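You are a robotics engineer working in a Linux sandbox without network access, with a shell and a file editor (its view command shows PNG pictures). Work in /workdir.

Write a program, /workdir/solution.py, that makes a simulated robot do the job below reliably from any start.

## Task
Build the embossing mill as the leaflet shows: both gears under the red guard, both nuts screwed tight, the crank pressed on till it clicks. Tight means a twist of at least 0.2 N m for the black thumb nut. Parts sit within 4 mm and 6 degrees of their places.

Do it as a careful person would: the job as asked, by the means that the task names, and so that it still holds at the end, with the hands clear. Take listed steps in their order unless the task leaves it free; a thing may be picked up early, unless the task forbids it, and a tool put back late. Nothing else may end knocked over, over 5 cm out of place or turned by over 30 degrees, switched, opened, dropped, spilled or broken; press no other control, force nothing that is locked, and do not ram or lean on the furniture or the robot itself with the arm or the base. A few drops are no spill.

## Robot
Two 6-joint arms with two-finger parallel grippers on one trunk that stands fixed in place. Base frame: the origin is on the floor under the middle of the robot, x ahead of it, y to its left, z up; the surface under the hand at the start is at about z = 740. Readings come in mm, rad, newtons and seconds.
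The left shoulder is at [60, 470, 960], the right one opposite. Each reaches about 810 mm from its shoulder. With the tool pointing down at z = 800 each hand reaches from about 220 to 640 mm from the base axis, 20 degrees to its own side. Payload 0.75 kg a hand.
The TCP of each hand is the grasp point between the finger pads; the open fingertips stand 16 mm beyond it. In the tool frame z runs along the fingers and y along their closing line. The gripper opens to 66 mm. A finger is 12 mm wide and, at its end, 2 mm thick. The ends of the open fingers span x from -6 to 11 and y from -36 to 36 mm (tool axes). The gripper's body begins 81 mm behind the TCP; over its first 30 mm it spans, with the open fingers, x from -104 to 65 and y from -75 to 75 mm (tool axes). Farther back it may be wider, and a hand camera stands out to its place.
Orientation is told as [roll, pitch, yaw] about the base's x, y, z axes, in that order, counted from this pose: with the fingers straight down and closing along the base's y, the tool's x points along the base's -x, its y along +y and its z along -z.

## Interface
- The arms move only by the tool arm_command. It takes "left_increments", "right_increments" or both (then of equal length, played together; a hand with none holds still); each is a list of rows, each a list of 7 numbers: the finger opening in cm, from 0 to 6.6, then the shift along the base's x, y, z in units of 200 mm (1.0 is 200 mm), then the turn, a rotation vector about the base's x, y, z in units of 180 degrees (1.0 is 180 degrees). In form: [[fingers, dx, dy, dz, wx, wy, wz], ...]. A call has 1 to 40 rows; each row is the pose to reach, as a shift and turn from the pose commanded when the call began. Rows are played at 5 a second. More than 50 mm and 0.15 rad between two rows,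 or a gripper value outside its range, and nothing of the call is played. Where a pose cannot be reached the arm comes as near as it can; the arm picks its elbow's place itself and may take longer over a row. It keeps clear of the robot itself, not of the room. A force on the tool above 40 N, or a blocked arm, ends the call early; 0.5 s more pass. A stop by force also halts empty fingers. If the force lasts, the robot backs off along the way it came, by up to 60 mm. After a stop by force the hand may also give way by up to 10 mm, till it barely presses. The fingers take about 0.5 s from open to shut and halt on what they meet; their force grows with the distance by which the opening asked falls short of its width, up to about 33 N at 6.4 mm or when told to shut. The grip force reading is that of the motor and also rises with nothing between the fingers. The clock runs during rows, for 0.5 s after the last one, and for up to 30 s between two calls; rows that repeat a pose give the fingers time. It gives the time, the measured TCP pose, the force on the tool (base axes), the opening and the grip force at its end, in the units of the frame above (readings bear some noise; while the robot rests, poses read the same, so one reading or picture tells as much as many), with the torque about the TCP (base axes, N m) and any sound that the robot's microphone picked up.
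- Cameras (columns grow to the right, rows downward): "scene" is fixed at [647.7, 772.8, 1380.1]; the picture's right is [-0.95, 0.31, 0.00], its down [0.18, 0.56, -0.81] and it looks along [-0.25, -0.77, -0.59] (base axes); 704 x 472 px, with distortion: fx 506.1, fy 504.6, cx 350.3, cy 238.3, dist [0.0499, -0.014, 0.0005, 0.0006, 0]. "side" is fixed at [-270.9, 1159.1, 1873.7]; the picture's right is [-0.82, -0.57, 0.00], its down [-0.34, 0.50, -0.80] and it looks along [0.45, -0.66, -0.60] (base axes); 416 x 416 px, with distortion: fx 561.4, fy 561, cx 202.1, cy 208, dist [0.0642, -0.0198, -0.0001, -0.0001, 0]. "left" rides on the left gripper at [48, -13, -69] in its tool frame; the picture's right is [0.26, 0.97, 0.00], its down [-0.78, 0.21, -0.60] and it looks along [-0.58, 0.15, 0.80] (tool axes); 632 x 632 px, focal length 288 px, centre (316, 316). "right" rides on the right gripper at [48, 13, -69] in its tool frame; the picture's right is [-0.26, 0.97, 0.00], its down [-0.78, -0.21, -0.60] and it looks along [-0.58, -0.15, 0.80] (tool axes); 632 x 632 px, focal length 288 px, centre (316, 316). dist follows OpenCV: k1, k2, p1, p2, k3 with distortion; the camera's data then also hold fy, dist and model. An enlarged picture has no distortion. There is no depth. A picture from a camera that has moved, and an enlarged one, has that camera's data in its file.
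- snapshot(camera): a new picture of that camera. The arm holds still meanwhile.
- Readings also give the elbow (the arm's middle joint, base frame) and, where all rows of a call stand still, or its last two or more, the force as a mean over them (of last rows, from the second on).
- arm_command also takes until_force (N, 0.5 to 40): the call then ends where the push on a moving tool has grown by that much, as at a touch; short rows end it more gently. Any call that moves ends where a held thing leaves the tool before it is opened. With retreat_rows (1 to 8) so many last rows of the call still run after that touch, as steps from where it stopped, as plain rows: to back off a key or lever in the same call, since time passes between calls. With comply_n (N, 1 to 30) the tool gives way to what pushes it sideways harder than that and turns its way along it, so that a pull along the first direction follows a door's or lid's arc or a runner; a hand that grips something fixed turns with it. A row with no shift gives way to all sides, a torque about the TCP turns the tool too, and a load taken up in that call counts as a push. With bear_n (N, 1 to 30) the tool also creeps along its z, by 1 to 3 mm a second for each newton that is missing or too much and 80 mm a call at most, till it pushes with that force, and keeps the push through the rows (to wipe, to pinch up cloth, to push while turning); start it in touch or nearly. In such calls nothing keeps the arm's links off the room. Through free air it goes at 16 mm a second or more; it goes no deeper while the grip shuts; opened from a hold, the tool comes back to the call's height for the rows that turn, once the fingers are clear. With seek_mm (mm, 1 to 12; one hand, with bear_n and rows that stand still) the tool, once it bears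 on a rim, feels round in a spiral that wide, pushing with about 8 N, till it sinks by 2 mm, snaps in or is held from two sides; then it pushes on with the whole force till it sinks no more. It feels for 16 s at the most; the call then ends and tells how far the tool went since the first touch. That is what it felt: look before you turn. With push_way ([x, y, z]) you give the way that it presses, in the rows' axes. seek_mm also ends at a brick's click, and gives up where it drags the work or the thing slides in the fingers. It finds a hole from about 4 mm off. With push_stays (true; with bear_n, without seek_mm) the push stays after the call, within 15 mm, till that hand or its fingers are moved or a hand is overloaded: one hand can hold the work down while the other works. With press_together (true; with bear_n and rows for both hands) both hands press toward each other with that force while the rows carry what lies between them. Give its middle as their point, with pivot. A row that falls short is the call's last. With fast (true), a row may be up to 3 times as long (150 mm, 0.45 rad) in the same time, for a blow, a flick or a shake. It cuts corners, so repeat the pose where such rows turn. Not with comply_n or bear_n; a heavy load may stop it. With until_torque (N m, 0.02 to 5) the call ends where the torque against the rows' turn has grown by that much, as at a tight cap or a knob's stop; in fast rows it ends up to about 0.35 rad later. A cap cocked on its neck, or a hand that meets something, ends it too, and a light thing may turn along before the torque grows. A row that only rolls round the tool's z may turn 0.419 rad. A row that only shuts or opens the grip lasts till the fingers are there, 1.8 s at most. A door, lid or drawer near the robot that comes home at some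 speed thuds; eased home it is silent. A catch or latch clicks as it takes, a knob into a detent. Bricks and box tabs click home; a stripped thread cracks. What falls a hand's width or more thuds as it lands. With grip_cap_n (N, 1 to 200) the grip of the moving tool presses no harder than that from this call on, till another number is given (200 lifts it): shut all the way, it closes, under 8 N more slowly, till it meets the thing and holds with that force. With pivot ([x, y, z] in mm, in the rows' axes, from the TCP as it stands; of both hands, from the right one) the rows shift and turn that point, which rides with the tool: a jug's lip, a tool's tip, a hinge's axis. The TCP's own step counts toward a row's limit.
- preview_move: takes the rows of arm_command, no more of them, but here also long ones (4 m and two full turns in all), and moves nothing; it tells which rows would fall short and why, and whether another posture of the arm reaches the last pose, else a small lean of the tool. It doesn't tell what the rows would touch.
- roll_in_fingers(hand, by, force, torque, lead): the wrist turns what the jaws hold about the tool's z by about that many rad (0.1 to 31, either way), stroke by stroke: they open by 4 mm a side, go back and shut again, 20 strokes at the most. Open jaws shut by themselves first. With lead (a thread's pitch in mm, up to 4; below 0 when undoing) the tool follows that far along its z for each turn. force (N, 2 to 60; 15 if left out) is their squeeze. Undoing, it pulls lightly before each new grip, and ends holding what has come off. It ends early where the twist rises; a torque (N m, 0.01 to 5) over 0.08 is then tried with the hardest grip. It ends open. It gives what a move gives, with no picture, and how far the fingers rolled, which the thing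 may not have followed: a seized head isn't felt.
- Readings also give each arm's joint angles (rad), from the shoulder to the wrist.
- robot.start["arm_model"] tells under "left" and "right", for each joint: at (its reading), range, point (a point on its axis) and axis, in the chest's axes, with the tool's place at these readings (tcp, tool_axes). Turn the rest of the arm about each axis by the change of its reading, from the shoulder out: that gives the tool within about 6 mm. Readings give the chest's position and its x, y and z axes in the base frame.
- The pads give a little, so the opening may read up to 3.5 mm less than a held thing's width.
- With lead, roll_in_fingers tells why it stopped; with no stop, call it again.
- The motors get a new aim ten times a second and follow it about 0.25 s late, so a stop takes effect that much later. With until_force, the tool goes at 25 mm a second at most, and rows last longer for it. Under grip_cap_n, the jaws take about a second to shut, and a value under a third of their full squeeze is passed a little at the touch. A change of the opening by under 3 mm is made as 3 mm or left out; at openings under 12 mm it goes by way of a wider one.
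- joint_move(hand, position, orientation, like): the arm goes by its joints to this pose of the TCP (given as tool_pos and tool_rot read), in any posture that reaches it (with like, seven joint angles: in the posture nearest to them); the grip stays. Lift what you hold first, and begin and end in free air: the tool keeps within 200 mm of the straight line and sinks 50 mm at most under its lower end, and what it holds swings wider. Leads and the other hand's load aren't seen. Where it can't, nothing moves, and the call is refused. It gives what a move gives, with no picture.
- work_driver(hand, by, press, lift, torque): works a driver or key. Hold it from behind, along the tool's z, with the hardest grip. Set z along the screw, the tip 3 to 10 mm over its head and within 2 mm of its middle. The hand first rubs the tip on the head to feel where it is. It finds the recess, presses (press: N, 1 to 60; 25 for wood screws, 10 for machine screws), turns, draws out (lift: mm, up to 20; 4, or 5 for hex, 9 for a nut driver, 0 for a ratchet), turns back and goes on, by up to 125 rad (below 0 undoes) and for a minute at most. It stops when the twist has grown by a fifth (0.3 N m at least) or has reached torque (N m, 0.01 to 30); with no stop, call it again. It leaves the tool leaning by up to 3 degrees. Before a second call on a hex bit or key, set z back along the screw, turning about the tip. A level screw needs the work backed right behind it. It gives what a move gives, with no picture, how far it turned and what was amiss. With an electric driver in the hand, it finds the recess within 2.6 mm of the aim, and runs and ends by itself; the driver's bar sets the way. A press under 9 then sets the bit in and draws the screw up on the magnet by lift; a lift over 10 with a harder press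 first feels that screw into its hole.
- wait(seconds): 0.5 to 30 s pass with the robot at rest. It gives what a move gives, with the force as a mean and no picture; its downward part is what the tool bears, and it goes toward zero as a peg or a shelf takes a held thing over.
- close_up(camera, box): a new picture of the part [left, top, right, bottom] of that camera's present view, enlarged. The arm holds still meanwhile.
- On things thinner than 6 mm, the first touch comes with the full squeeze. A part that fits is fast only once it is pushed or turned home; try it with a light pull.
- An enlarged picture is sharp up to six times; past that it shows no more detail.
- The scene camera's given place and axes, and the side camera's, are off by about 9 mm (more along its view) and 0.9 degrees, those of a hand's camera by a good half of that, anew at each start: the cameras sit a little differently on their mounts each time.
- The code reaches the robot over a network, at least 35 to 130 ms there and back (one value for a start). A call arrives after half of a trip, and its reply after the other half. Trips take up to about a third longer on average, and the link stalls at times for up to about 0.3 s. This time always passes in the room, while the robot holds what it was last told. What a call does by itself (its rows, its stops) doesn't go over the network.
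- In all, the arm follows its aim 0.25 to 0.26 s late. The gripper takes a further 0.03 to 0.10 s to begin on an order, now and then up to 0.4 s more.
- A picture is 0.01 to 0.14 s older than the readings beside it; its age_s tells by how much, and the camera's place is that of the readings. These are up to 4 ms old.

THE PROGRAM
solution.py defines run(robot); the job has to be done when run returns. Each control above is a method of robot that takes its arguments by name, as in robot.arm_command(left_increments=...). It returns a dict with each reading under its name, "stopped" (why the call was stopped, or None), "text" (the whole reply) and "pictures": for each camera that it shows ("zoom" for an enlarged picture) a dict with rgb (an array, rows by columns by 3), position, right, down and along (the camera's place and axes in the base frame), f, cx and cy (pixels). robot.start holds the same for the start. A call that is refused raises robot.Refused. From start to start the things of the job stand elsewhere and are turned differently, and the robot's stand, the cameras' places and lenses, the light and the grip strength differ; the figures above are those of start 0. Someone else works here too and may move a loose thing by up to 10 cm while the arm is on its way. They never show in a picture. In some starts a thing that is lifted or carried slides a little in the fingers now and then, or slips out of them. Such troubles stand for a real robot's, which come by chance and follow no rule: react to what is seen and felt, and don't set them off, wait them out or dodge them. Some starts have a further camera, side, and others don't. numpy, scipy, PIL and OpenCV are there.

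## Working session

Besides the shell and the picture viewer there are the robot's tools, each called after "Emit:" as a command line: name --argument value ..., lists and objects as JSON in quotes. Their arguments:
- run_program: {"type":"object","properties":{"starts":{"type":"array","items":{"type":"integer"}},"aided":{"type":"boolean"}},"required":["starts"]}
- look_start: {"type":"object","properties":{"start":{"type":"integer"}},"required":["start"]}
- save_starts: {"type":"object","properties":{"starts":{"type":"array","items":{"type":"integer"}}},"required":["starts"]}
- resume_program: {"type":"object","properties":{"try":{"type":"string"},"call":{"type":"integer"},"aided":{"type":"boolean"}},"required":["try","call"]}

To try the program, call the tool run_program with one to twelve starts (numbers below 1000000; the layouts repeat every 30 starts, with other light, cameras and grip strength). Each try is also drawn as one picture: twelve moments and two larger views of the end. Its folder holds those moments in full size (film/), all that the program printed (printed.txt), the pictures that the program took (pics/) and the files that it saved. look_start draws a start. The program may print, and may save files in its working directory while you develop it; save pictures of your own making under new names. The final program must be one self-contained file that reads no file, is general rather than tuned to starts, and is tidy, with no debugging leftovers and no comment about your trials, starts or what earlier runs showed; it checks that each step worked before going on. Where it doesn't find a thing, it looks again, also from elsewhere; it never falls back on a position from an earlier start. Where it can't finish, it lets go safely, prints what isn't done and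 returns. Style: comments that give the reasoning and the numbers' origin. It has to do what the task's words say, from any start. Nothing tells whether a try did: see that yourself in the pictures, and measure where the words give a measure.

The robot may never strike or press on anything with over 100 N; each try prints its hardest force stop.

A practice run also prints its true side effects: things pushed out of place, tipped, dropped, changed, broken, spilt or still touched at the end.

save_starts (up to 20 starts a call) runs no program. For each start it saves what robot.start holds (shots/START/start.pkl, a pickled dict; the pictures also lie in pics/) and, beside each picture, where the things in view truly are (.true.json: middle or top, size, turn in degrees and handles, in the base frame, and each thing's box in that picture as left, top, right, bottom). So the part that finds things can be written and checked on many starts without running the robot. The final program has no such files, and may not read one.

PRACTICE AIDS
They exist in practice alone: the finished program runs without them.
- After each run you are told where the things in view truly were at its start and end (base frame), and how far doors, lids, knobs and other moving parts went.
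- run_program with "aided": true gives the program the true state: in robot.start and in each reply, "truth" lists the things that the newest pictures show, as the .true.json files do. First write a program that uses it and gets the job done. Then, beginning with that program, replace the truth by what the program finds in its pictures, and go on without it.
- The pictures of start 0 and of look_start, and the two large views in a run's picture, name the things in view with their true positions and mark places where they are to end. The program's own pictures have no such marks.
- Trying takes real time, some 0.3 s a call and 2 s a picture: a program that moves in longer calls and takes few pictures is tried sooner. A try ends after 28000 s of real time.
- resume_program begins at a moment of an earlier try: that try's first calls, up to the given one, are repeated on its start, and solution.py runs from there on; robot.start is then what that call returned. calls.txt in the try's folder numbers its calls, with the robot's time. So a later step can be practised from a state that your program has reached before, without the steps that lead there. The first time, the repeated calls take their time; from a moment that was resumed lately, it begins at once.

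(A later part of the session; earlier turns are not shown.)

```bash
cd /workdir; cat src/a_geometry.py src/b_shapes.py src/c_models.py
```

```text
import itertools

import cv2
import numpy as np
from scipy.spatial.transform import Rotation

cv2.setNumThreads(1)

# ----------------------------------------------------------------------------------------
# Poses. All lengths are mm, all angles rad. A pose is a 4 x 4 matrix; a small change of a
# pose is six numbers (shift, then turn about the pose's own origin) in the outer frame's axes.
# ----------------------------------------------------------------------------------------

DEG = np.pi / 180
TABLE_Z = 740.0
UP = np.array([0.0, 0.0, 1.0])


def rot_x(a):
    c, s = np.cos(a), np.sin(a)
    return np.array([[1, 0, 0], [0, c, -s], [0, s, c]])


def rot_y(a):
    c, s = np.cos(a), np.sin(a)
    return np.array([[c, 0, s], [0, 1, 0], [-s, 0, c]])


def rot_z(a):
    c, s = np.cos(a), np.sin(a)
    return np.array([[c, -s, 0], [s, c, 0], [0, 0, 1]])


def rot_exp(w):
    return cv2.Rodrigues(np.asarray(w, float))[0]


def rot_log(R):
    return Rotation.from_matrix(R).as_rotvec()


def pose(p=(0, 0, 0), R=None):
    T = np.eye(4)
    T[:3, 3] = p
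    if R is not None:
        T[:3, :3] = R
    return T


def inv(T):
    return pose(-T[:3, :3].T @ T[:3, 3], T[:3, :3].T)


def apply(T, P):
    return np.asarray(P, float) @ T[:3, :3].T + T[:3, 3]


def apply_each(poses, point):
    return poses[..., :3, :3] @ np.asarray(point, float) + poses[..., :3, 3]


def nudge(T, d):
    return pose(T[:3, 3] + d[:3], rot_exp(d[3:]) @ T[:3, :3])


def shifted(T, d):
    return pose(T[:3, 3] + d, T[:3, :3])


def change(A, B):
    """The six numbers that take pose A to pose B."""
    return np.r_[B[:3, 3] - A[:3, 3], rot_log(B[:3, :3] @ A[:3, :3].T)]


def norm(v):
    return float(np.linalg.norm(v))


def unit(v):
    v = np.asarray(v, float)
    return v / np.maximum(np.linalg.norm(v, axis=-1, keepdims=True), 1e-12)


def skew(v):
    return np.array([[0, -v[2], v[1]], [v[2], 0, -v[0]], [-v[1], v[0], 0]])


def wrap(a):
    return (a + np.pi) % (2 * np.pi) - np.pi


def spread(mm, deg):
    """Covariance of a pose from standard deviations (one number or one for each axis)."""
    return np.diag(np.r_[np.broadcast_to(mm, 3), np.broadcast_to(deg, 3) * DEG] ** 2)


def carry(arm):
    """Maps a small change of one pose to that of a pose fixed to it, `arm` away."""
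    A = np.eye(6)
    A[:3, 3:] = -skew(arm)
    return A


def turned(R):
    """Maps a small change of a pose into axes turned by R."""
    return np.kron(np.eye(2), R)
# ----------------------------------------------------------------------------------------
# Shapes. A thing is a union of convex solids less some convex cuts. The same shape gives the
# edges that are looked for in pictures, hides what lies behind it, and keeps the hands away.
# ----------------------------------------------------------------------------------------

class Solid:
    """The convex body between two matching polygons."""

    def __init__(self, first, second, edges=True):
        self.corners = np.vstack([first, second]).astype(float)
        self.edges = edges
        a, b = np.split(self.corners, 2)
        a2, b2 = np.roll(a, -1, 0), np.roll(b, -1, 0)
        normals = unit(np.vstack([np.cross(b2 - a, b - a2), np.cross(a, a2).sum(0), np.cross(b, b2).sum(0)]))
        middles = np.vstack([(a + a2 + b + b2) / 4, a.mean(0), b.mean(0)])
        self.normals = normals * np.sign(((middles - self.corners.mean(0)) * normals).sum(1))[:, None]
        self.offsets = (self.corners @ self.normals.T).max(0)

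    def edge_list(self):
        """(corner, corner, face, face) for each edge."""
        k = len(self.corners) // 2
        for i in range(k):
            j = (i + 1) % k
            yield from ((i, j, i, k), (k + i, k + j, i, k + 1), (j, k + j, i, j))


def prism(outline, axis, low, high, edges=True):
    """The outline, given in the two other axes in rising order, drawn out along `axis`."""
    outline = np.asarray(outline, float)
    return Solid(np.insert(outline, axis, low, 1), np.insert(outline, axis, high, 1), edges)


def box(x, y, z, edges=True):
    return prism([(x[0], y[0]), (x[1], y[0]), (x[1], y[1]), (x[0], y[1])], 2, *z, edges)


def circle(r, centre=(0, 0), sides=24, first=0.0, last=None):
    if last is None:
        a = np.arange(sides) * 2 * np.pi / sides
    else:
        a = np.linspace(first, last, sides + 1)
    return np.c_[np.cos(a), np.sin(a)] * r + centre


def cone(r_low, r_high, axis, low, high, centre=(0, 0), sides=24):
    return Solid(np.insert(circle(r_low, centre, sides), axis, low, 1),
                 np.insert(circle(r_high, centre, sides), axis, high, 1))


def rounded(x, y, r):
    corners = ((x[1] - r, y[1] - r), (x[0] + r, y[1] - r), (x[0] + r, y[0] + r), (x[1] - r, y[0] + r))
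    return np.vstack([circle(r, c, 4, i * np.pi / 2, (i + 1) * np.pi / 2) for i, c in enumerate(corners)])


class Shape:
    def __init__(self, solids, cuts=(), step=2.5):
        self.solids, self.cuts = list(solids), list(cuts)
        bodies = self.solids + self.cuts
        self.normals = np.vstack([s.normals for s in bodies]).astype(np.float32)
        self.offsets = np.concatenate([s.offsets for s in bodies]).astype(np.float32)
        self.starts = np.cumsum([0] + [len(s.offsets) for s in bodies])[:-1]
        self.corners = np.vstack([s.corners for s in self.solids])
        self.low, self.high = self.corners.min(0), self.corners.max(0)
        self.middle = (self.low + self.high) / 2
        self.radius = np.linalg.norm(self.corners - self.middle, axis=1).max()
        self._sample_edges(bodies, step)
        self._sample_skin()

    def distance(self, P):
        """How far points lie outside the shape (below 0: inside); too small off its corners."""
        d = np.maximum.reduceat(self.normals @ P.T.astype(np.float32) - self.offsets[:, None], self.starts)
        n = len(self.solids)
        out = d[:n].min(0)
        return np.maximum(out, -d[n:].min(0)) if self.cuts else out

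    def hides(self, P, eye, grow=0.0):
        """Which of the points cannot be seen from `eye` for this shape, made `grow` thicker."""
        at = self.normals @ P.T.astype(np.float32) - self.offsets[:, None] - np.float32(grow)
        rate = self.normals @ (eye - P).T.astype(np.float32)
        rate[rate == 0] = 1e-9
        t = -at / rate
        enter = np.maximum.reduceat(np.where(rate < 0, t, 0), self.starts).clip(0, None)
        leave = np.minimum.reduceat(np.where(rate > 0, t, 1), self.starts).clip(None, 1)
        n = len(self.solids)
        hit = enter[:n] < leave[:n]
        for c in range(n, len(self.starts)):
            hit &= ~((enter[c] <= enter[:n] + 1e-3) & (leave[c] >= leave[:n] - 1e-3))
        return hit.any(0)

    def _sample_edges(self, bodies, step):
        ends, share, faces = [], [], []
        first = 0
        for body in bodies:
            owed = 0.5
            for i, j, f, g in body.edge_list() if body.edges else ():
                length = norm(body.corners[i] - body.corners[j]) / step
                n = int(length + owed) if length < 1 else round(length)
                owed = (length + owed) % 1 if length < 1 else owed
                for k in range(n):
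                    ends.append((first + i, first + j))
                    share.append((k + 0.5) / n)
                    faces.append((body.normals[f], body.normals[g]))
            first += len(body.corners)
        ends, share = np.array(ends, int).reshape(-1, 2), np.array(share)[:, None]
        faces = np.array(faces).reshape(-1, 2, 3)
        corners = np.vstack([s.corners for s in bodies])
        a, b = corners[ends[:, 0]], corners[ends[:, 1]]
        P, along = a + (b - a) * share, unit(b - a)
        # A small ring round each sample tells a real edge from a seam between two solids.
        angle = (np.arange(16) + 0.37) * np.pi / 8
        ring = (faces[:, 0, None] * np.cos(angle)[:, None]
                + np.cross(along, faces[:, 0])[:, None] * np.sin(angle)[:, None])
        free = np.array([self.distance(P + 0.3 * ring[:, k]) > 0 for k in range(16)]).T
        count = free.sum(1)
        smooth = (faces[:, 0] * faces[:, 1]).sum(1) > np.cos(32 * DEG)
        keep = np.where(smooth, count >= 8, (count >= 2) & (count <= 14) & (abs(count - 8) >= 2))
        self.points, self.along, self.faces = P[keep], along[keep], faces[keep]
        self.smooth, self.convex = smooth[keep], count[keep] > 8
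        self.outward = unit((ring * free[..., None]).sum(1))[keep]
        self.ends, self.share = ends[keep], share[keep]

    def _sample_skin(self):
        """Points on the surface, about 5 mm apart, for tests of clearance."""
        P = [self.corners]
        for body in self.solids:
            a, b = np.split(body.corners, 2)
            k = len(a)
            for i in range(k):
                j = (i + 1) % k
                quads = [(a[i], a[j], b[i], b[j])] + [(e[i], e[j], e.mean(0), e.mean(0)) for e in (a, b)]
                for p, q, r, s in quads:
                    u = np.linspace(0, 1, int(max(norm(q - p), norm(s - r)) / 4) + 2)[:, None, None]
                    v = np.linspace(0, 1, int(max(norm(r - p), norm(s - q)) / 4) + 2)[None, :, None]
                    P.append(((p + (q - p) * u) * (1 - v) + (r + (s - r) * u) * v).reshape(-1, 3))
        P = np.vstack(P)
        P = P[np.sort(np.unique(np.floor(P / 5 + 0.13), axis=0, return_index=True)[1])]
        self.skin = P[np.abs(self.distance(P)) < 0.3]

    def visible_edges(self, eye):
        """Indices of the edge samples that show from `eye` (in the shape's own frame)."""
        facing = np.einsum('nkd,nd->nk', self.faces, eye - self.points) > 0
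        index = np.flatnonzero(np.where(self.smooth, facing[:, 0] != facing[:, 1], True))
        return index[~self.hides(self.points[index] + 0.25 * self.outward[index], eye)]


class Wire:
    """Straight edges alone, all of them in view."""

    def __init__(self, segments, step=1.5):
        points = [np.linspace(a, b, int(norm(np.subtract(a, b)) / step) + 2)[1:-1] for a, b in segments]
        self.points = np.vstack(points)
        self.along = np.vstack([[unit(p[-1] - p[0])] * len(p) for p in points])
        self.middle, self.radius = np.zeros(3), np.linalg.norm(self.points, axis=1).max()

    def visible_edges(self, eye):
        return np.arange(len(self.points))
# ----------------------------------------------------------------------------------------
# The kit and the hand. All sizes are measured from close-up pictures, to about 0.2 mm.
# The mill's frame has its origin on the table midway between the posts, x along the rollers
# toward the crank and z up. Each part's frame has the mill's axes when the part is in place.
# ----------------------------------------------------------------------------------------

POST_X, POST_TOP, SLOT_FLOOR = 44.0, 99.3, 35.4
DECK_Z, SOCKET_FLOOR = 16.7, 5.3
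STUD_Y, STUD_TOP, PIN_TOP = 18.0, 115.8, 106.5


def base_shape():
    solids = [prism(rounded((-84, 64), (-72, 72), 8.3), 2, 0, DECK_Z)]
    cuts = [box((-76.1, -56.6), (-25.2, 25.2), (SOCKET_FLOOR, DECK_Z))]
    for s in (1, -1):
        x = sorted((s * 37.3, s * 50.7))
        solids.append(prism([(-33.4, DECK_Z), (33.4, DECK_Z), (23.9, SLOT_FLOOR), (-23.9, SLOT_FLOOR)], 0, *x))
        cuts.append(box((-12, 12), sorted((s * 42.9, s * 57.0)), (SOCKET_FLOOR, DECK_Z)))
        for t in (1, -1):
            post = [(11.5, SLOT_FLOOR), (23.9, SLOT_FLOOR), (23.9, 98), (22.9, POST_TOP), (12.5, POST_TOP), (11.5, 98)]
            solids.append(prism(np.multiply(post, (t, 1)), 0, *x))
            top, centre = STUD_TOP if s == t else PIN_TOP, (s * POST_X, t * STUD_Y)
            solids += [cone(2.9, 2.9, 2, POST_TOP, top - 1.8, centre, 12), cone(2.9, 2, 2, top - 1.8, top, centre, 12)]
    return Shape(solids, cuts, 3.0)


def bearing_shape(height, grooves):
    z = (-height / 2, height / 2)
    solids = [box((-7.55, 7.55), (-11, 11), z)] + [box(x, (-15, 15), z) for x in ((-10.4, -7.55), (7.55, 10.4))]
    cuts = [prism(circle(6.2, (0, 0), 10, 0, -s * np.pi) + (0, s * z[1]), 0, -10.4, 10.4) for s in grooves]
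    return Shape(solids, cuts, 1.4)


def roller_shape(end):
    """The gear's teeth show no steady edge, so it only takes up room."""
    return Shape([cone(15, 15, 0, -30.2, 30.2, sides=32), cone(14.2, 15, 0, -31, -30.2, sides=32),
                  cone(15, 14.2, 0, 30.2, 31, sides=32), cone(6, 6, 0, -59, -31), cone(6, 6, 0, 31, end),
                  prism(circle(16.6), 0, -67, -59, edges=False)], (), 2.0)


def crank_shape():
    """The origin is the bore's mouth; the arm points along -z."""
    knob = (0, -48.5)
    arm = np.vstack([circle(10, (0, 0), 8, 0, np.pi), circle(7.2, knob, 8, np.pi, 2 * np.pi)])
    return Shape([cone(10, 10, 0, 0, 17.7), prism(arm, 0, 17.7, 23.6), cone(6, 10, 0, 23.6, 29, knob),
                  cone(10, 10, 0, 29, 56.5, knob), cone(10, 6, 0, 56.5, 62, knob)], [cone(6.2, 6.2, 0, 0, 12)], 2.0)


SHAPES = {
    'base': base_shape(),
    'bronze': bearing_shape(14, [1]),
    'spacer': bearing_shape(31, [1, -1]),
    'white': bearing_shape(18, [-1]),
    'steel': roller_shape(55),
    'brass': roller_shape(73),
    'plate': Shape([prism(rounded((-54, 54), (-25, 25), 3), 2, -4, 4)],
                   [cone(3.55, 3.55, 2, -4, 4, (s * POST_X, t * STUD_Y), 16) for s in (1, -1) for t in (1, -1)], 2.0),
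    'nut': Shape([cone(12.8, 12, 2, -6, 7, sides=32), prism(circle(10), 2, -7, -6, edges=False)], (), 1.2),
    'guard': Shape([box((-9.4, 9.4), (-25, 25), (0, 99))], [box((-6.4, 9.4), (-22.1, 22.1), (0, 96.2))], 2.5),
    'table': Shape([box((-29, 29), (-22, 22), (52.8, 60)), box((-11.6, 11.6), (-6.75, 6.75), (0, 52.8))], (), 2.0),
    'crank': crank_shape(),
}

TIP_Z, TIP_X = 16.5, 2.9        # the middle of the fingertips in the tool frame
FULL_GAP = 66.0


def finger_inside(z):
    """The inner faces part toward the hand, so a flat-sided thing is pinched by the tips."""
    return 0.103 * (TIP_Z - z)


def finger_shape(side):
    def section(x_low, x_high, y_out, z):
        y_in = finger_inside(z)
        return [(x_low, side * y_in, z), (x_high, side * y_in, z), (x_high, side * y_out, z), (x_low, side * y_out, z)]

    sections = [section(-2, 7.8, 1.2, TIP_Z), section(-20.5, 17.7, 25.5, -35), section(-25, 28, 28, -47),
                section(-26, 32, 28, -58), section(-21, 27, 28, -81)]
    return Shape([Solid(a, b) for a, b in zip(sections, sections[1:])], (), 4.0)


def finger_edges():
    """The straight edges of the open fingers' inner faces, their windows and their backs."""
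    segments = []
    for side in (1, -1):
        def at(x, z, back=0.0):
            return x, side * (FULL_GAP / 2 + 0.05 + 0.014 * x + finger_inside(z) + back), z

        front, rear, window = at(7.84, TIP_Z), at(-2.03, TIP_Z), at(1.44, -1.06)
        segments += [(front, rear), (rear, at(-24.36, -46)), (front, at(16.71, -30)),
                     (at(7.84, TIP_Z, 1.11), at(16.71, -30, 18.25)), (window, at(-16.75, -52)), (window, at(9.09, -40))]
    return Wire(segments)


FINGERS = {side: finger_shape(side) for side in (1, -1)}
FINGER_EDGES = finger_edges()
# The rail, the motor and wrist, the block on the far side, and the hand camera on its stalk.
PALM = Shape([box((-24, 30), (-75, 75), (-104, -80)), box((-32, 30), (-32, 32), (-222, -104)),
              box((-105, -32), (-24, 24), (-140, -96)), box((30, 66), (-26, 26), (-94, -66))], (), 6.0)
```

```bash
cd /workdir; cat src/d_vision.py src/e_arm.py
```

```text
# ----------------------------------------------------------------------------------------
# Pictures: fitting the edges of a shape to one picture. Poses here are in the camera's frame
# (x to the picture's right, y down, z along the view).
# ----------------------------------------------------------------------------------------

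class Picture:
    """An undistorted picture with its lens data."""

    def __init__(self, rgb, f, cx, cy):
        self.rgb, self.f = rgb, float(f)
        self.centre = np.array([cx, cy]) - 0.5      # the given centre counts from a pixel's corner
        self.size = np.array(rgb.shape[1::-1])
        self._levels = {}

    def level(self, shrink):
        """The picture made smaller, in logarithms so that edges in dark parts count as well."""
        if shrink not in self._levels:
            image = self.rgb.astype(np.float32)
            if shrink > 1:
                image = cv2.resize(image, None, fx=1 / shrink, fy=1 / shrink, interpolation=cv2.INTER_AREA)
            self._levels[shrink] = np.log(cv2.GaussianBlur(image, (0, 0), 0.8 if shrink == 1 else 0.5) + 25)
        return self._levels[shrink]

    def project(self, P):
        return P[..., :2] / np.maximum(P[..., 2:], 1.0) * self.f + self.centre

    def rays(self, uv):
        uv = (np.asarray(uv, float) - self.centre) / self.f
        return np.concatenate([uv, np.ones_like(uv[..., :1])], -1)

    def holds(self, uv, border=0):
        return ((uv >= border) & (uv <= self.size - 1 - border)).all(-1)

    def edge_strength(self, uv, normal, reach, shrink):
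        """Colour change across each edge sample, at -reach to +reach small pixels from it."""
        steps = np.arange(-reach - 1, reach + 2)[None, :, None]
        line = ((uv + 0.5) / shrink - 0.5)[:, None] + normal[:, None] * steps
        side = (normal[:, ::-1] * (1.5, -1.5))[:, None]
        image = self.level(shrink)
        rows = [cv2.remap(image, (line + k * side).astype(np.float32), None, cv2.INTER_LINEAR,
                          borderMode=cv2.BORDER_REPLICATE) for k in (-1, 0, 1)]
        mean = sum(rows) / 3
        across = np.linalg.norm(mean[:, 2:] - mean[:, :-2], axis=2) / 2
        lengthwise = np.linalg.norm(rows[2] - rows[0], axis=2)[:, 1:-1] / 3
        return across, lengthwise


def outline(shape, T, picture, blockers=()):
    """The edge samples in view: indices, points in the camera's frame, pixels and normals."""
    index = shape.visible_edges(inv(T)[:3, 3])
    P = apply(T, shape.points[index])
    keep = (P[:, 2] > 15) & picture.holds(picture.project(P), 3)
    for other, place, grow in blockers:
        if keep.any():
            back = inv(place)
            keep[keep] = ~other.hides(apply(back, P[keep]), back[:3, 3], grow)
    along = shape.along[index] @ T[:3, :3].T
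    flat = along[:, :2] - P[:, :2] / P[:, 2:] * along[:, 2:]
    keep &= np.linalg.norm(flat, axis=1) > 0.2
    P, flat = P[keep], unit(flat[keep])
    return index[keep], P, picture.project(P), flat[:, ::-1] * (1, -1)


def edge_candidates(picture, uv, normal, reach, shrink):
    """The three clearest edges near each sample: offsets in pixels, and how sure each is."""
    across, lengthwise = picture.edge_strength(uv, normal, reach, shrink)
    left, mid, right = across[:, :-2], across[:, 1:-1], across[:, 2:]
    # 0.03 is the log change per pixel of wood grain and soft shadows; real edges are well above.
    sure = (mid ** 2 - 2 * lengthwise[:, 1:-1] ** 2).clip(0, None) / (mid ** 2 + 0.03 ** 2)
    sure = np.where((mid >= left) & (mid > right), sure * (0.6 + 0.4 * mid / (mid.max(1, keepdims=True) + 1e-9)), 0)
    offset = np.arange(-reach + 1, reach) + ((left - right) / np.minimum(2 * (left - 2 * mid + right), -1e-9)).clip(-1, 1)
    best = np.argsort(-sure, axis=1)[:, :3]
    return np.take_along_axis(offset, best, 1) * shrink, np.take_along_axis(sure, best, 1)


class Fit:
    """A pose found in a picture: `info` is what the picture alone tells (inverse covariance)."""

    def __init__(self, T, info, score, count):
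        self.T, self.info, self.score, self.count = T, info, score, count


def fit_edges(shape, T, picture, prior, cov, blockers=(), reach_mm=3.0):
    """Moves the shape from T till its edges lie on the picture's, held lightly to `prior`."""
    scale = picture.f / max(apply(T, shape.middle)[2], 30.0)
    held = np.linalg.inv(cov)
    finest = max(1.0, 0.12 * scale)
    sigma = max(reach_mm * scale / 2, finest)
    fit = Fit(T, np.zeros((6, 6)), 0.0, 0)
    last = 0
    while last < 2:
        last += sigma <= finest
        shrink = 4 if sigma > 10 else 2 if sigma > 4 or scale > 9 else 1
        index, P, uv, normal = outline(shape, T, picture, blockers)
        if len(index) < 8:
            return Fit(T, np.zeros((6, 6)), 0.0, 0)
        offset, sure = edge_candidates(picture, uv, normal, int(2.5 * sigma / shrink) + 3, shrink)
        push = np.c_[normal, -(normal * P[:, :2]).sum(1) / P[:, 2]] * (picture.f / P[:, 2:])
        J = np.c_[push, np.cross(P - T[:3, 3], push)]
        start, d = change(prior, T), np.zeros(6)
        for _ in range(4):
            miss = offset - (J @ d)[:, None]
            near = sure * np.exp(-0.5 * (miss / sigma) ** 2)
            weight = near * near.max(1, keepdims=True) / (near.sum(1, keepdims=True) + 1e-9)
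            # Neighbouring samples err alike, so each counts as a third of one.
            weight = weight / (3 * sigma ** 2)
            info = (J * weight.sum(1)[:, None]).T @ J
            d = np.linalg.solve(info + held, J.T @ (weight * offset).sum(1) - held @ start)
        T = nudge(T, d)
        fit = Fit(T, info, float(near.max(1).mean()), len(index))
        sigma = max(sigma * 0.6, finest)
    return fit


class EdgeMap:
    """For each pixel of a part of a picture, how well an edge of each of 12 directions fits."""

    def __init__(self, picture, centre, half, shrink):
        self.shrink = shrink
        n = int(half / shrink) + 1
        self.corner = np.round((centre + 0.5) / shrink - 0.5).astype(int) - n
        M = np.float32([[1, 0, -self.corner[0]], [0, 1, -self.corner[1]]])
        image = cv2.warpAffine(picture.level(shrink), M, (2 * n + 1, 2 * n + 1), borderMode=cv2.BORDER_REPLICATE)
        gx, gy = (cv2.Scharr(image, -1, *d) / 32 for d in ((1, 0), (0, 1)))
        xx, yy, xy = (gx * gx).sum(2), (gy * gy).sum(2), (gx * gy).sum(2)
        angle = np.arctan2(2 * xy, xx - yy)
        energy = np.hypot(xx - yy, 2 * xy)
        crest = energy / (cv2.dilate(energy, np.ones((3, 3))) + 1e-9)
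        strength = energy / (energy + 0.045 ** 2) * crest
        self.maps = np.empty((12,) + energy.shape, np.float32)
        for k in range(12):
            match = strength * np.exp(5 * (np.cos(angle - k * np.pi / 6) - 1))
            self.maps[k] = cv2.GaussianBlur(cv2.dilate(match, np.ones((2, 2))), (0, 0), 0.8)
        self.maps -= 0.5 * self.maps.mean(0)

    def scan(self, uv, normal, reach):
        """Mean fit of the samples for every shift up to `reach` small pixels."""
        cell = np.round((uv + 0.5) / self.shrink).astype(int) - self.corner - reach
        turn = np.round(np.arctan2(normal[:, 1], normal[:, 0]) * 12 / np.pi).astype(int) % 12
        windows = np.lib.stride_tricks.sliding_window_view(self.maps, (2 * reach + 1,) * 2, (1, 2))
        ok = ((cell >= 0) & (cell < windows.shape[1])).all(1)
        return windows[turn[ok], cell[ok, 1], cell[ok, 0]].sum(0) / max(len(uv), 1)


def search(shape, guesses, picture, reach_mm, blockers=(), keep=3):
    """Slides each guessed pose over the picture; gives the best few as (match, pose)."""
    middle = np.mean([apply(T, shape.middle) for T in guesses], 0)
    scale = picture.f / max(middle[2], 30.0)
    # The shape is matched at about 25 to 50 small pixels from its middle to its rim.
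    shrink = int(np.clip(round(scale * min(shape.radius / 24, 1.6)), 1, 8))
    reach = int(reach_mm * scale / shrink) + 1
    edges = EdgeMap(picture, picture.project(middle), min((1.5 * shape.radius + reach_mm + 8) * scale, 900), shrink)
    found = []
    for T in guesses:
        _, _, uv, normal = outline(shape, T, picture, blockers)
        if len(uv) < 8:
            continue
        thin = slice(None, None, len(uv) // 130 + 1)
        match = edges.scan(uv[thin], normal[thin], reach)
        v, u = np.unravel_index(match.argmax(), match.shape)
        at = apply(T, shape.middle)
        R = rot_exp(np.cross(unit(at), unit(picture.rays(picture.project(at) + np.array([u - reach, v - reach]) * shrink))))
        found.append((float(match[v, u]), pose(R=R) @ T))
    return sorted(found, key=lambda m: -m[0])[:keep]
# ----------------------------------------------------------------------------------------
# One arm: its linkage, what its readings get wrong, and its moves.
# ----------------------------------------------------------------------------------------

REAL_JOINTS = [0, 1, 3, 4, 5, 6]            # the third of the seven readings is a fixed joint
UPPER_ARM = np.array([59.5, 0, 300.0])      # link lengths as in robot.start["arm_model"]
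FOREARM, HAND_LENGTH = 300.0, 199.8
DOWN = np.diag([-1.0, 1.0, -1.0])           # the tool's axes at roll, pitch and yaw 0


class Linkage:
    def __init__(self, name, start):
        model = start['arm_model'][name]
        self.sign = -1 if name == 'left' else 1
        self.shoulder = np.add(start['chest position'], model['point'][1]).round()
        self.low, self.high = np.array(model['range'])[REAL_JOINTS].T

    def frames(self, q):
        """The tool's pose, with each joint's axis and a point on it."""
        s = self.sign
        R1 = rot_z(s * q[0])
        R2 = R1 @ rot_y(q[1])
        R3 = R2 @ rot_y(q[2])
        R4 = R3 @ rot_z(s * q[3])
        R6 = R4 @ rot_y(q[4]) @ rot_z(s * q[5])
        elbow = self.shoulder + R2 @ UPPER_ARM
        wrist = elbow + FOREARM * R3[:, 2]
        axes = np.array([s * UP, R1[:, 1], R1[:, 1], s * R3[:, 2], R4[:, 1], s * R6[:, 2]])
        points = np.array([self.shoulder, self.shoulder, elbow, wrist, wrist, wrist])
        return pose(wrist + HAND_LENGTH * R6[:, 2], R6), axes, points

    def forward(self, q):
        return self.frames(q)[0]

    def jacobian(self, q):
        T, axes, points = self.frames(q)
        return np.c_[np.cross(axes, T[:3, 3] - points), axes].T

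    def inverse(self, T):
        """Joint angles (elbow up) for one pose or a stack of them; nan where it is too far."""
        R, w = T[..., :3, :3], T[..., :3, 3] - HAND_LENGTH * T[..., :3, 2] - self.shoulder
        upper, offset = norm(UPPER_ARM), np.arctan2(UPPER_ARM[0], UPPER_ARM[2])
        cosine = ((w * w).sum(-1) - upper ** 2 - FOREARM ** 2) / (2 * upper * FOREARM)
        bend = np.arccos(np.where(abs(cosine) <= 1, cosine, np.nan))
        heading = np.arctan2(w[..., 1], w[..., 0])
        lift = (np.arctan2(np.hypot(w[..., 0], w[..., 1]), w[..., 2]) - offset
                - np.arctan2(FOREARM * np.sin(bend), upper + FOREARM * np.cos(bend)))
        pitch = lift + bend + offset
        c, s = np.cos(heading), np.sin(heading)
        forearm = np.stack([np.stack([c * np.cos(pitch), s * np.cos(pitch), -np.sin(pitch)], -1),
                            np.stack([-s, c, 0 * c], -1),
                            np.stack([c * np.sin(pitch), s * np.sin(pitch), np.cos(pitch)], -1)], -2)
        M = forearm @ R
        return np.stack([self.sign * heading, lift, bend + offset, self.sign * np.arctan2(M[..., 1, 2], M[..., 0, 2]),
                         np.arccos(M[..., 2, 2].clip(-1, 1)), self.sign * np.arctan2(M[..., 2, 1], -M[..., 2, 0])], -1)


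# The joints' springiness (N m per rad), from how far the tool gives under known pushes.
STIFFNESS = np.array([170.0, 300.0, 500.0, 100.0, 300.0, 30.0])
# What the readings get wrong, as standard deviations over many pictures of a standing thing:
# six joint zeros (rad), the shoulder's place (mm) and its lean about x and y (rad).
READING_ERRORS = np.array([0.015, 0.007, 0.007, 0.065, 0.04, 0.035, 8, 8, 2, 0.006, 0.006])
ENCODER_NOISE = 0.0006          # rad: 4096 counts a turn, read to three decimals
ROW_MM, ROW_RAD = 46.0, 0.14    # just under the limits between two rows


def read_pose(position, angles):
    return pose(position, Rotation.from_euler('xyz', angles).as_matrix() @ DOWN)


def camera_pose(data):
    return pose(data['position'], Rotation.from_matrix(np.c_[data['right'], data['down'], data['along']]).as_matrix())


class Arm(Linkage):
    def __init__(self, robot, name):
        super().__init__(name, robot.start)
        self.robot, self.name = robot, name
        self.errors = np.zeros(11)
        self.held = self.hold = None    # the thing in the fingers, and its pose in the tool's frame
        self.resistance = np.zeros(3)   # N, a force on the tool that the next move has to overcome
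        self.opening = FULL_GAP         # the opening that is asked for
        self.trim = np.zeros(6)         # what the model of the joints' lag has missed of late
        self.read(robot.start)
        self.aim = self.q - self.lag(self.q, 0)
        read = read_pose(robot.start[name + '_tool_pos'], robot.start[name + '_tool_rot'])
        self.told_mount = inv(read) @ camera_pose(robot.start['pictures'][name])
        self.told_mount[:3, 3] = (48, 13 * self.sign, -69)
        self.mount = self.told_mount

    def read(self, reply):
        self.q = np.array(reply[self.name + '_joint angles'])[REAL_JOINTS]
        self.gap = reply[self.name + '_finger_gap']
        self.force = np.array(reply[self.name + '_wrist_force'])
        self.reply = reply
        return reply

    # --- where the hand truly is ---

    def footing(self, errors):
        R = rot_x(errors[9]) @ rot_y(errors[10])
        return pose(self.shoulder + errors[6:9] - R @ self.shoulder, R)

    def tool(self, q=None, errors=None):
        """The tool's true pose at these joint readings."""
        errors = self.errors if errors is None else errors
        return self.footing(errors) @ self.forward((self.q if q is None else q) + errors[:6])

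    def solve(self, T):
        """The joint readings at which the tool truly has this pose (or these poses)."""
        q = self.inverse(inv(self.footing(self.errors)) @ T) - self.errors[:6]
        q[..., 5] = wrap(q[..., 5])
        return q

    # --- moving ---

    def lag(self, q, way):
        """Reading minus command for joints at rest after moving `way` (-1 to 1 for each).

        The numbers are fitted to free moves: a sag with the weight on each joint, and a band
        of friction that the joint has to be pulled across whenever it turns round.
        """
        T, axes, points = self.frames(q)
        elbow, wrist = points[2], points[3]
        masses = ((0.8, 0.35 * self.shoulder + 0.65 * elbow, 1), (0.73, 0.475 * elbow + 0.525 * wrist, 2),
                  (0.715, apply(T, (-7, 0, -117)), 5))
        own = sum(np.cross(at - points, -9.81e-3 * kg * UP) * (np.arange(6) <= last)[:, None] for kg, at, last in masses)
        own = (own * axes).sum(1)
        load = self.resistance - UP * (self.held.kind.weight if self.held else 0.0)
        held = (np.cross(T[:3, 3] - points, load / 1000) * axes).sum(1)
        sag = np.array([0, 2.75 + 3.3 * own[1], 6, 13 * own[3], 0, 0]) / 1000 + held / STIFFNESS
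        band = np.array([2.7, 10.0 + 1.8 * (own[1] + held[1]), 6.5, 2.5, 4.2, 3.0]) / 1000
        return sag - band * way + self.trim

    def play(self, aims, **options):
        """Sends joint commands as rows. Gives the reason of a stop, or None."""
        for first in range(0, len(aims), 40):
            start = self.forward(self.aim)
            steps = [change(start, self.forward(aim)) for aim in aims[first:first + 40]]
            rows = [[self.opening / 10, *(d[:3] / 200), *(d[3:] / np.pi)] for d in steps]
            reply = self.read(self.robot.arm_command(**{self.name + '_increments': rows}, **options))
            self.aim = aims[first:first + 40][-1]
            if reply['stopped']:
                self.aim = self.q.copy()
                return reply['stopped']
        return None

    def row_size(self, a, b):
        """How many rows it takes at the least from one joint command to the next."""
        d = change(self.forward(a), self.forward(b))
        return max(norm(d[:3]) / ROW_MM, norm(d[3:]) / ROW_RAD)

    def follow(self, path, hold=2, fast=False, **options):
        """Goes through these joint readings, a row for each, leading each joint by its lag."""
        aims, at, way = [], self.q, np.zeros(6)
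        for q in path:
            moves = abs(q - at) > 0.001
            way, at = np.where(moves, np.sign(q - at), way), np.where(moves, q, at)
            aim = (q - self.lag(q, way)).clip(self.low + 0.02, self.high - 0.02)
            before = aims[-1] if aims else self.aim
            n = int(self.row_size(before, aim) / (3 if fast else 1) * 1.05) + 1
            aims += [before + (aim - before) * (k + 1) / n for k in range(n)]
        # A joint left at the edge of its band would creep on, so the command ends in the middle.
        aims += [aims[-1]] * hold + [path[-1] - self.lag(path[-1], 0)]
        self.way = way
        return self.play(aims, fast=fast, **options)

    def swing(self, goals, fast=False):
        """Goes by the joints through these readings, easing in and out."""
        stops = [self.q] + list(goals)
        knots = np.r_[0, np.cumsum([sum(self.row_size(a + (b - a) * t, a + (b - a) * (t + 0.25)) for t in np.arange(4) / 4)
                                    for a, b in zip(stops, stops[1:])])]
        n = int(knots[-1] / (2.2 if fast else 0.8)) + 2
        t = np.arange(1, n + 1) / n
        along = knots[-1] * (t - 0.04 * np.sin(2 * np.pi * t))
        return self.follow(np.array([np.interp(along, knots, column) for column in np.transpose(stops)]).T, fast=fast)

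    def line(self, T, step_mm=15.0, start=None):
        """Joint readings along the straight line to pose T."""
        start = self.tool() if start is None else start
        d = change(start, T)
        n = int(max(norm(d[:3]) / step_mm, norm(d[3:]) / 0.1)) + 1
        path = self.solve(np.array([nudge(start, d * (k + 1) / n) for k in range(n)]))
        path[:, 5] = self.q[5] + np.cumsum(wrap(np.diff(np.r_[self.q[5], path[:, 5]])))
        return path

    def settle(self, T, mm, tries=2):
        """Goes straight to T, and steps again till the readings are that near. Gives the miss."""
        for _ in range(tries):
            stopped = self.follow(self.line(T))
            miss = change(self.tool(), T)
            note('settle', miss[:3], miss[3:] / DEG, (self.q - self.solve(T)) * 1000, stopped or '')
            if stopped or (norm(miss[:3]) < mm and norm(miss[3:]) < 0.01 * mm):
                break
        return miss

    def grip(self, opening, **options):
        self.opening = opening
        return self.play([self.aim] * 2, **options)

    def rest(self):
        """Sets the command anew to where the arm is: stops and feeling moves leave it unknown."""
        self.jump(self.q - self.lag(self.q, 0))

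    def jump(self, aim):
        """Lets the robot go by its own path to a joint command."""
        self.aim, T = aim, self.forward(aim)
        angles = Rotation.from_matrix(T[:3, :3] @ DOWN).as_euler('xyz')
        self.read(self.robot.joint_move(hand=self.name, position=list(T[:3, 3]), orientation=list(angles),
                                        like=list(np.insert(self.aim, 2, 0))))
```

```bash
cd /workdir; cat src/f_calibration.py src/g_kinds.py src/h_room.py
```

```text
# ----------------------------------------------------------------------------------------
# Looking through a hand camera, and learning from what it shows where the hands truly are.
# ----------------------------------------------------------------------------------------

class View(Picture):
    """A hand camera's picture, with the joint readings and the opening when it was taken."""

    def __init__(self, arm, data):
        super().__init__(data['rgb'], data['f'], data['cx'], data['cy'])
        self.arm, self.gap = arm, arm.gap
        self.q = arm.inverse(camera_pose(data) @ inv(arm.told_mount))
        self.q[5] = arm.q[5] + wrap(self.q[5] - arm.q[5])

    def camera(self, errors=None):
        return self.arm.tool(self.q, errors) @ self.arm.mount

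    def fingers(self):
        """The fingers as things that hide others."""
        back = inv(self.arm.mount)
        return [(FINGERS[side], back @ pose((0, side * self.gap / 2, 0)), 1.0) for side in (1, -1)]


def whole_view(arm):
    return View(arm, arm.robot.snapshot(camera=arm.name)['pictures'][arm.name])


def close_view(arm, points, margin_mm):
    """An enlarged picture of these points of the room and `margin_mm` round them."""
    wide = arm.robot.start['pictures'][arm.name]
    size = wide['rgb'].shape[0]
    P = apply(inv(arm.tool() @ arm.mount), points)
    depth = np.maximum(P[:, 2:], 30.0)
    uv = (P[:, :2] / depth * wide['f'] + size / 2).clip(0, size)
    low, high = uv.min(0), uv.max(0)
    half = np.clip((high - low).max() / 2 + margin_mm * wide['f'] / depth.mean(), size / 12, size / 2 - 1)
    centre = ((low + high) / 2).clip(half, size - half)
    box = [int(round(v)) for v in (*(centre - half), *(centre + half))]
    return View(arm, arm.robot.close_up(camera=arm.name, box=box)['pictures']['zoom'])


def find_mount(arm, view):
    """Finds where the camera sits on the hand from the edges of the open fingers."""
    told = inv(arm.told_mount)
    guesses = [shifted(told, (x, y, z)) for z in range(-18, 19, 3) for x in (-8, 0, 8) for y in (-8, 0, 8)]
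    fits = [fit_edges(FINGER_EDGES, T, view, told, spread(6, 0.6), reach_mm=2)
            for _, T in search(FINGER_EDGES, guesses, view, 5, keep=4)]
    best = max(fits, key=lambda fit: fit.score)
    arm.mount = inv(best.T)
    return best.score


class Calibration:
    """A Kalman filter over both arms' reading errors and the base's place on the table.

    Every picture of the base tells the camera's pose relative to it, so the base serves as the
    calibration target; its being flat on the table fixes the height and the lean.
    """

    def __init__(self, arms):
        self.arms = arms
        self.place = np.zeros(3)        # the base's x, y and heading
        self.cov = np.diag(np.r_[READING_ERRORS, READING_ERRORS, 100, 100, 1] ** 2)

    def base(self, place=None):
        x, y, heading = self.place if place is None else place
        return pose((x, y, TABLE_Z), rot_z(heading))

    def loosen(self, mm, deg):
        """The base may have been moved by about this much."""
        self.cov[22:, 22:] += np.diag(np.array([mm, mm, deg * DEG]) ** 2)

    def expect(self, view):
        """Where the base should show, how that depends on the state, and the encoders' noise."""
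        arm = view.arm
        own = np.r_[np.arange(11) + 11 * self.arms.index(arm), 22, 23, 24]

        def seen(x):
            return inv(view.camera(x[:11])) @ self.base(x[11:])

        x = np.r_[arm.errors, self.place]
        T = seen(x)
        H = np.zeros((6, 25))
        H[:, own] = np.array([change(T, seen(x + step)) for step in 1e-5 * np.eye(14)]).T / 1e-5
        joints = H[:, own[:6]]
        return T, H, joints @ joints.T * ENCODER_NOISE ** 2 + spread(0.15, 0.04)

    def learn(self, view, fit):
        """Takes in a fit of the base. Gives how surprising it was (about 6 is normal)."""
        start = np.r_[self.arms[0].errors, self.arms[1].errors, self.place]
        x, surprise = start, None
        for _ in range(3):
            T, H, noise = self.expect(view)
            miss = change(T, fit.T) + H @ (x - start)
            weight = np.linalg.inv(H @ self.cov @ H.T + noise + np.linalg.inv(fit.info + 1e-9 * np.eye(6)))
            gain = self.cov @ H.T @ weight
            x, surprise = start + gain @ miss, float(miss @ weight @ miss)
            self.arms[0].errors, self.arms[1].errors, self.place = x[:11], x[11:22], x[22:]
        self.cov = self.cov - gain @ H @ self.cov
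        # The links also bend a little with the posture, so old pictures must count for less.
        joints = np.arange(6) + 11 * self.arms.index(view.arm)
        self.cov[joints, joints] += 0.0005 ** 2
        self.cov = (self.cov + self.cov.T) / 2
        return surprise

    def fit_base(self, view, blockers, doubt=0.0):
        """The best fit of the base near where the filter expects it, or `doubt` mm farther."""
        T, H, noise = self.expect(view)
        cov = H @ self.cov @ H.T + noise + spread(doubt / 2, doubt / 6)
        shape = SHAPES['base']
        mm, turn = np.sqrt(np.trace(cov[:3, :3])), np.sqrt(T[:3, 2] @ cov[3:, 3:] @ T[:3, 2])
        guesses = [T]
        if mm > 2.5 or turn > 1.5 * DEG:
            n = int(min(2.5 * turn, np.pi) / (4 * DEG))
            guesses = [nudge(T, np.r_[unit(T[:3, 3]) * z, T[:3, 2] * a * 4 * DEG])
                       for a in range(-n, n + 1) for z in ((-10, 0, 10) if mm > 8 else (0,))]
            guesses = [G for _, G in search(shape, guesses, view, min(3 * mm, 60), blockers)] or [T]
        loose = 4 * cov + spread(1.0, 0.5)
        fits = [fit_edges(shape, G, view, T, loose, blockers, reach_mm=np.clip(mm, 2, 5)) for G in guesses]
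        best = max(fits, key=lambda fit: fit.score)
        return best if best.score > 0.55 or doubt else self.fit_base(view, blockers, 12.0)
# ----------------------------------------------------------------------------------------
# How each kind of part can be gripped, how it can lie, and where it belongs.
# ----------------------------------------------------------------------------------------

X, Y = np.eye(3)[:2]
FINGER_SKIN = {side: shape.skin for side, shape in FINGERS.items()}
PALM_SKIN = PALM.skin[np.unique(np.floor(PALM.skin / 11), axis=0, return_index=True)[1]]
# The room that each point of the hand is to keep: none at the tips, 6 mm from the palm on.
HAND_SLACK = (0.06 * (TIP_Z - np.vstack([FINGER_SKIN[1], FINGER_SKIN[-1], PALM_SKIN])[:, 2]) - 1).clip(0, 6)


def hand_points(gap):
    return np.vstack([FINGER_SKIN[1] + Y * gap / 2, FINGER_SKIN[-1] - Y * gap / 2, PALM_SKIN])


def pinches(line, point, width, depth, cost=0.0, low=False, tip_x=TIP_X, sides=32):
    """Grips that close along `line` on `point`, the tips `depth` beyond it, from every side.

    On a `low` part, slanting grips go less deep, for a corner of the tips then hangs lower.
    """
    first = unit(np.cross(line, Y if abs(line[1]) < 1e-6 else X if abs(line[0]) < 1e-6 else UP))
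    grips = []
    for k in range(sides):
        along = rot_exp(line * 2 * np.pi * k / sides) @ first
        tips = point + along * (depth - 5 * low * abs(np.sin(4 * np.pi * k / sides)))
        for y in (line, -line):
            R = np.c_[np.cross(y, along), y, along]
            grips.append((pose(tips - R @ (tip_x, 0, TIP_Z), R), width, cost))
    return grips


def across(axis, point, width, depth, lean, count):
    """Grips across a round body, leaning along its axis by `lean` degrees at the most."""
    lines = [rot_exp(axis * np.pi * k / count) @ Y for k in range(count)]
    return [grip for line in lines for grip in pinches(line, point, width, depth)
            if abs(grip[0][:3, 2] @ axis) <= np.sin(lean * DEG)]


def spins(axis, count):
    return [rot_exp(axis * 2 * np.pi * k / count) for k in range(count)]


def leaning(axis, side, degrees):
    """The way down in the frame of a part that has toppled about `axis`."""
    return rot_exp(axis * side * degrees * DEG) @ -UP


class Kind:
    """grips: tool poses in the part's frame; turns: those that leave it looking the same;
    rests: the ways down in which it can lie; stands: those in which it can be put down."""

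    def __init__(self, name, weight, grips, turns, rests, stands):
        self.name, self.shape, self.weight = name, SHAPES[name], weight
        self.turns, self.rests, self.stands = turns, rests, stands
        grips = [(G, width, cost) for G, width, cost in grips
                 if self.shape.distance(apply(G, hand_points(width + 4))).min() > 0.8]
        self.grips = np.array([G for G, _, _ in grips])
        self.widths = np.array([width for _, width, _ in grips])
        self.costs = np.array([cost for _, _, cost in grips])

    def resting(self, down, heading=0.0, at=(0, 0, 0)):
        """Its pose when it lies on a level face at `at`, with the middle over that point."""
        other = X if abs(down[0]) < 0.7 else Y
        x = unit(other - down * (other @ down))
        R = rot_z(heading) @ np.array([x, np.cross(x, down), -down])
        offset = -R @ self.shape.middle
        offset[2] = (self.shape.corners @ down).max()
        return pose(offset + at, R)


def bearing(name, weight, heights, turns, rests):
    """Held by the flanges' faces for fitting; across their edges only to be turned over."""
    grips = [g for z in heights for g in pinches(X, UP * z, 20.8, 1.0, low=name == 'bronze')]
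    grips += [g for z in heights[:1] for g in pinches(Y, UP * z, 30.0, 5.0, 0.5, low=True)]
    return Kind(name, weight, grips, turns, rests, rests)


def roller(name, weight, balance):
    return Kind(name, weight, across(X, X * balance, 30.0, 7.0, 35, 12), spins(X, 24), [-UP], [])


def guard():
    grips = [g for z, cost in ((88, 0.0), (78, 0.3)) for g in pinches(Y, np.array([-2.0, 0, z]), 50.0, 3.0, cost)]
    grips += pinches(Y, np.array([0.0, 0, 52]), 50.0, 3.0, 0.3)
    grips += [g for y in (-19, 19) for z in (60, 80) for g in pinches(X, np.array([0.0, y, z]), 18.8, 3.0, 0.5)]
    return Kind('guard', 0.4, grips, [np.eye(3)], [-UP, -X, X, Y, UP], [-UP, -X, X])


def feed_table():
    grips = [g for y, cost in ((0, 0.0), (-10, 0.1), (10, 0.1), (-16, 0.3), (16, 0.3))
             for g in pinches(X, np.array([0, y, 56.4]), 58.0, 4.5, cost)]
    grips += [g for x in (0, -12, 12) for g in pinches(Y, np.array([x, 0, 56.4]), 44.0, 4.5, 0.1)]
    grips += pinches(Y, UP * 35, 13.5, 3.0, 0.2) + pinches(X, UP * 35, 23.3, 3.0, 0.2)
    # Toppled, it lies on an edge of its top and the end of its stem.
    return Kind('table', 1.0, grips, spins(UP, 2), [-UP, leaning(X, 1, 73.9), leaning(Y, 1, 71.8), UP], [-UP])


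def nut():
    """Its axis is kept on the tool's, so that the wrist can turn it."""
    grips = [g for k in range(6) for g in pinches(rot_z(k * np.pi / 6) @ Y, UP * 0, 25.6, 2.5, low=True, tip_x=0.0)]
    return Kind('nut', 0.2, grips, spins(UP, 12), [-UP, UP, X], [-UP, X])


KINDS = {kind.name: kind for kind in (
    Kind('base', 0.0, [g for x in (-POST_X, POST_X) for g in pinches(Y, np.array([x, 0, 42]), 47.8, 0.0)]
         + [g for x in (-POST_X, POST_X) for y in (-15, 15) for g in pinches(X, np.array([x, y, 30]), 13.4, 0.0, 0.3)],
         [np.eye(3)], [-UP], []),
    bearing('bronze', 0.5, (-3.0,), spins(UP, 2), [-UP, X, Y, UP]),
    bearing('spacer', 0.2, (5.5, -5.5), spins(UP, 2) + [rot_x(np.pi), rot_y(np.pi)], [-UP, X, Y]),
    bearing('white', 0.1, (2.0,), spins(UP, 2), [-UP, X, Y, UP]),
    roller('steel', 4.0, -6.0),
    roller('brass', 4.0, -4.0),
    Kind('plate', 1.0, [g for x in (0, -15, 15, -28, 28) for g in pinches(Y, X * x, 50.0, 4.0, (x / 30) ** 2)],
         spins(UP, 2), [-UP], [-UP]),
    nut(), guard(), feed_table(),
    Kind('crank', 0.6, across(X, X * 7.0, 20.0, 6.0, 35, 12), spins(X, 24), [Y, -Y], [Y, -Y]),
)}


class Seat:
    """A part's place in the mill. It goes in against `way`, and can first touch `rise` out.
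    It is let go `early`, where the fingers would otherwise meet the roller below."""

    def __init__(self, kind, position, rise, way=UP, early=0.0):
        self.kind, self.T = KINDS[kind], pose(position)
        self.rise, self.way, self.early = rise, way, early
        self.thing = None


def leaflet():
    """The leaflet's steps 2 to 11. The heights are the slot's floor plus the bearings below."""
    ends = (POST_X, -POST_X)
    steel, brass = SLOT_FLOOR + 14, SLOT_FLOOR + 45
    plate = POST_TOP + 8
    return ([Seat('bronze', (x, 0, steel - 7), POST_TOP - SLOT_FLOOR) for x in ends]
            + [Seat('steel', (0, 0, steel), POST_TOP - steel + 6)]
            + [Seat('spacer', (x, 0, steel + 15.5), POST_TOP - steel) for x in ends]
            + [Seat('brass', (0, 0, brass), POST_TOP - brass + 6)]
            + [Seat('white', (x, 0, brass + 9), POST_TOP - brass, early=7.0) for x in ends]
            + [Seat('plate', (0, 0, POST_TOP + 4), STUD_TOP - POST_TOP)]
            + [Seat('nut', (x, np.sign(x) * STUD_Y, plate + 7), STUD_TOP - plate) for x in ends]
            + [Seat('guard', (-66.35, 0, SOCKET_FLOOR), DECK_Z - SOCKET_FLOOR)]
            + [Seat('table', (0, y, SOCKET_FLOOR), DECK_Z - SOCKET_FLOOR) for y in (49.95, -49.95)]
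            + [Seat('crank', (61, 0, brass), 12.0, way=X)])
# ----------------------------------------------------------------------------------------
# The room: where things are, and how the hands keep clear of them.
# ----------------------------------------------------------------------------------------

STAND_X, STAND_Z = 175.0, 845.0     # the robot's own stand juts out over the table this far
BACK_X, SIDE_Y = 820.0, 640.0       # beyond these stand the leaflet's top, walls and shelves
MAT_Z = TABLE_Z + 8
FAR = 20.0                          # clearances above this are all the same to us


class Thing:
    """A part or a fixture; `cov` is how well its pose is known."""

    def __init__(self, shape, T, kind=None, cov=None):
        self.shape, self.T, self.kind, self.cov = shape, T, kind, cov
        self.fitted = None          # its pose in the mill's frame, once it is in the mill

    def centre(self):
        return apply(self.T, self.shape.middle)

    def corners(self):
        return apply(self.T, self.shape.corners)


def furniture_clearance(P):
    x, y, z = P[..., 0], P[..., 1], P[..., 2]
    return np.minimum(np.minimum(z - TABLE_Z, np.maximum(x - STAND_X, z - STAND_Z)),
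                      np.minimum(BACK_X - x, np.maximum(SIDE_Y - abs(y), z - 1000)))


def clearance(points, slack, things):
    """The least room between these points (less each one's slack) and the things or furniture."""
    least = min((furniture_clearance(points) - slack).min(), FAR)
    low, high = points.min(0) - FAR, points.max(0) + FAR
    for thing in things:
        centre, shape = thing.centre(), thing.shape
        if norm(centre - centre.clip(low, high)) < shape.radius:
            P = apply(inv(thing.T), points)
            near = (np.maximum(shape.low - P, P - shape.high).max(1) < least + slack)
            if near.any():
                least = min(least, (shape.distance(P[near]) - slack[near]).min())
    return float(least)


def hand_clearance(T, gap, things):
    return clearance(apply(T, hand_points(gap)), HAND_SLACK, things)


def arm_clearance(arm, q, things):
    """Of the hand, the forearm (35 mm thick each way) and what the hand holds."""
    T = arm.tool(q)
    elbow, wrist = arm.frames(q)[2][2:4]
    points = [apply(T, hand_points(arm.gap)), np.linspace(elbow, wrist, 12)]
    if arm.held:
        points.append(apply(T @ arm.hold, arm.held.shape.skin))
    slack = np.r_[HAND_SLACK, [35.0] * 12, np.zeros(len(points[-1]) if arm.held else 0)]
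    return clearance(np.vstack(points), slack, [thing for thing in things if thing is not arm.held])


def raised(q, angle):
    """The shoulder lifts the hand, and the wrist keeps it level as far as its range goes."""
    return q + np.array([0, -angle, 0, 0, min(angle * np.cos(q[3]), max(2.05 - q[4], 0)), 0])


def route(arm, goal, things):
    """Joint readings to go through on the way to `goal`: the lowest way that keeps clear."""
    ends = [arm_clearance(arm, q, things) for q in (arm.q, goal)]
    ways = []
    for first, last in ((0, 0), (0.1, 0.1), (0.2, 0.2), (0.35, 0.35), (0.5, 0.5)):
        top = max(arm.tool(raised(q, a))[2, 3] for q, a in ((arm.q, first), (goal, last)))
        # Both ends go up to the same height, about 450 mm for each radian of the shoulder.
        stops = [raised(q, max(a, (top - arm.tool(q)[2, 3]) / 450 * (a > 0))) for q, a in ((arm.q, first), (goal, last))]
        stops = [arm.q, goal] if first == 0 else [arm.q, *stops, goal]
        short = 0.0
        for a, b in zip(stops, stops[1:]):
            for t in np.linspace(0, 1, int(4 * arm.row_size(a, b)) + 2)[1:]:
                q = a + (b - a) * t
                near = [end + 12 * arm.row_size(q, e) - 1 for end, e in zip(ends, (arm.q, goal))]
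                short = max(short, min(FAR - 2, *near) - arm_clearance(arm, q, things))
        if short <= 0:
            return stops[1:]
        ways.append((short, stops[1:]))
    return min(ways, key=lambda way: way[0])[1]


class Ground:
    """The table from above, in cells of 2 mm: how far each is from the nearest thing."""

    CELL, CORNER = 2.0, np.array([100.0, -650.0])

    def __init__(self, things):
        free = np.ones((400, 650), np.uint8)
        for thing in things:
            cells = ((thing.corners()[:, :2] - self.CORNER) / self.CELL).round().astype(np.int32)
            cv2.fillConvexPoly(free, cv2.convexHull(cells[:, ::-1].copy()), 0)
        self.distances = cv2.distanceTransform(free, cv2.DIST_L2, 5) * self.CELL

    def room(self, xy):
        cells = ((xy - self.CORNER) / self.CELL).round().astype(int).clip(0, np.array(self.distances.shape) - 1)
        return self.distances[cells[..., 0], cells[..., 1]]
```

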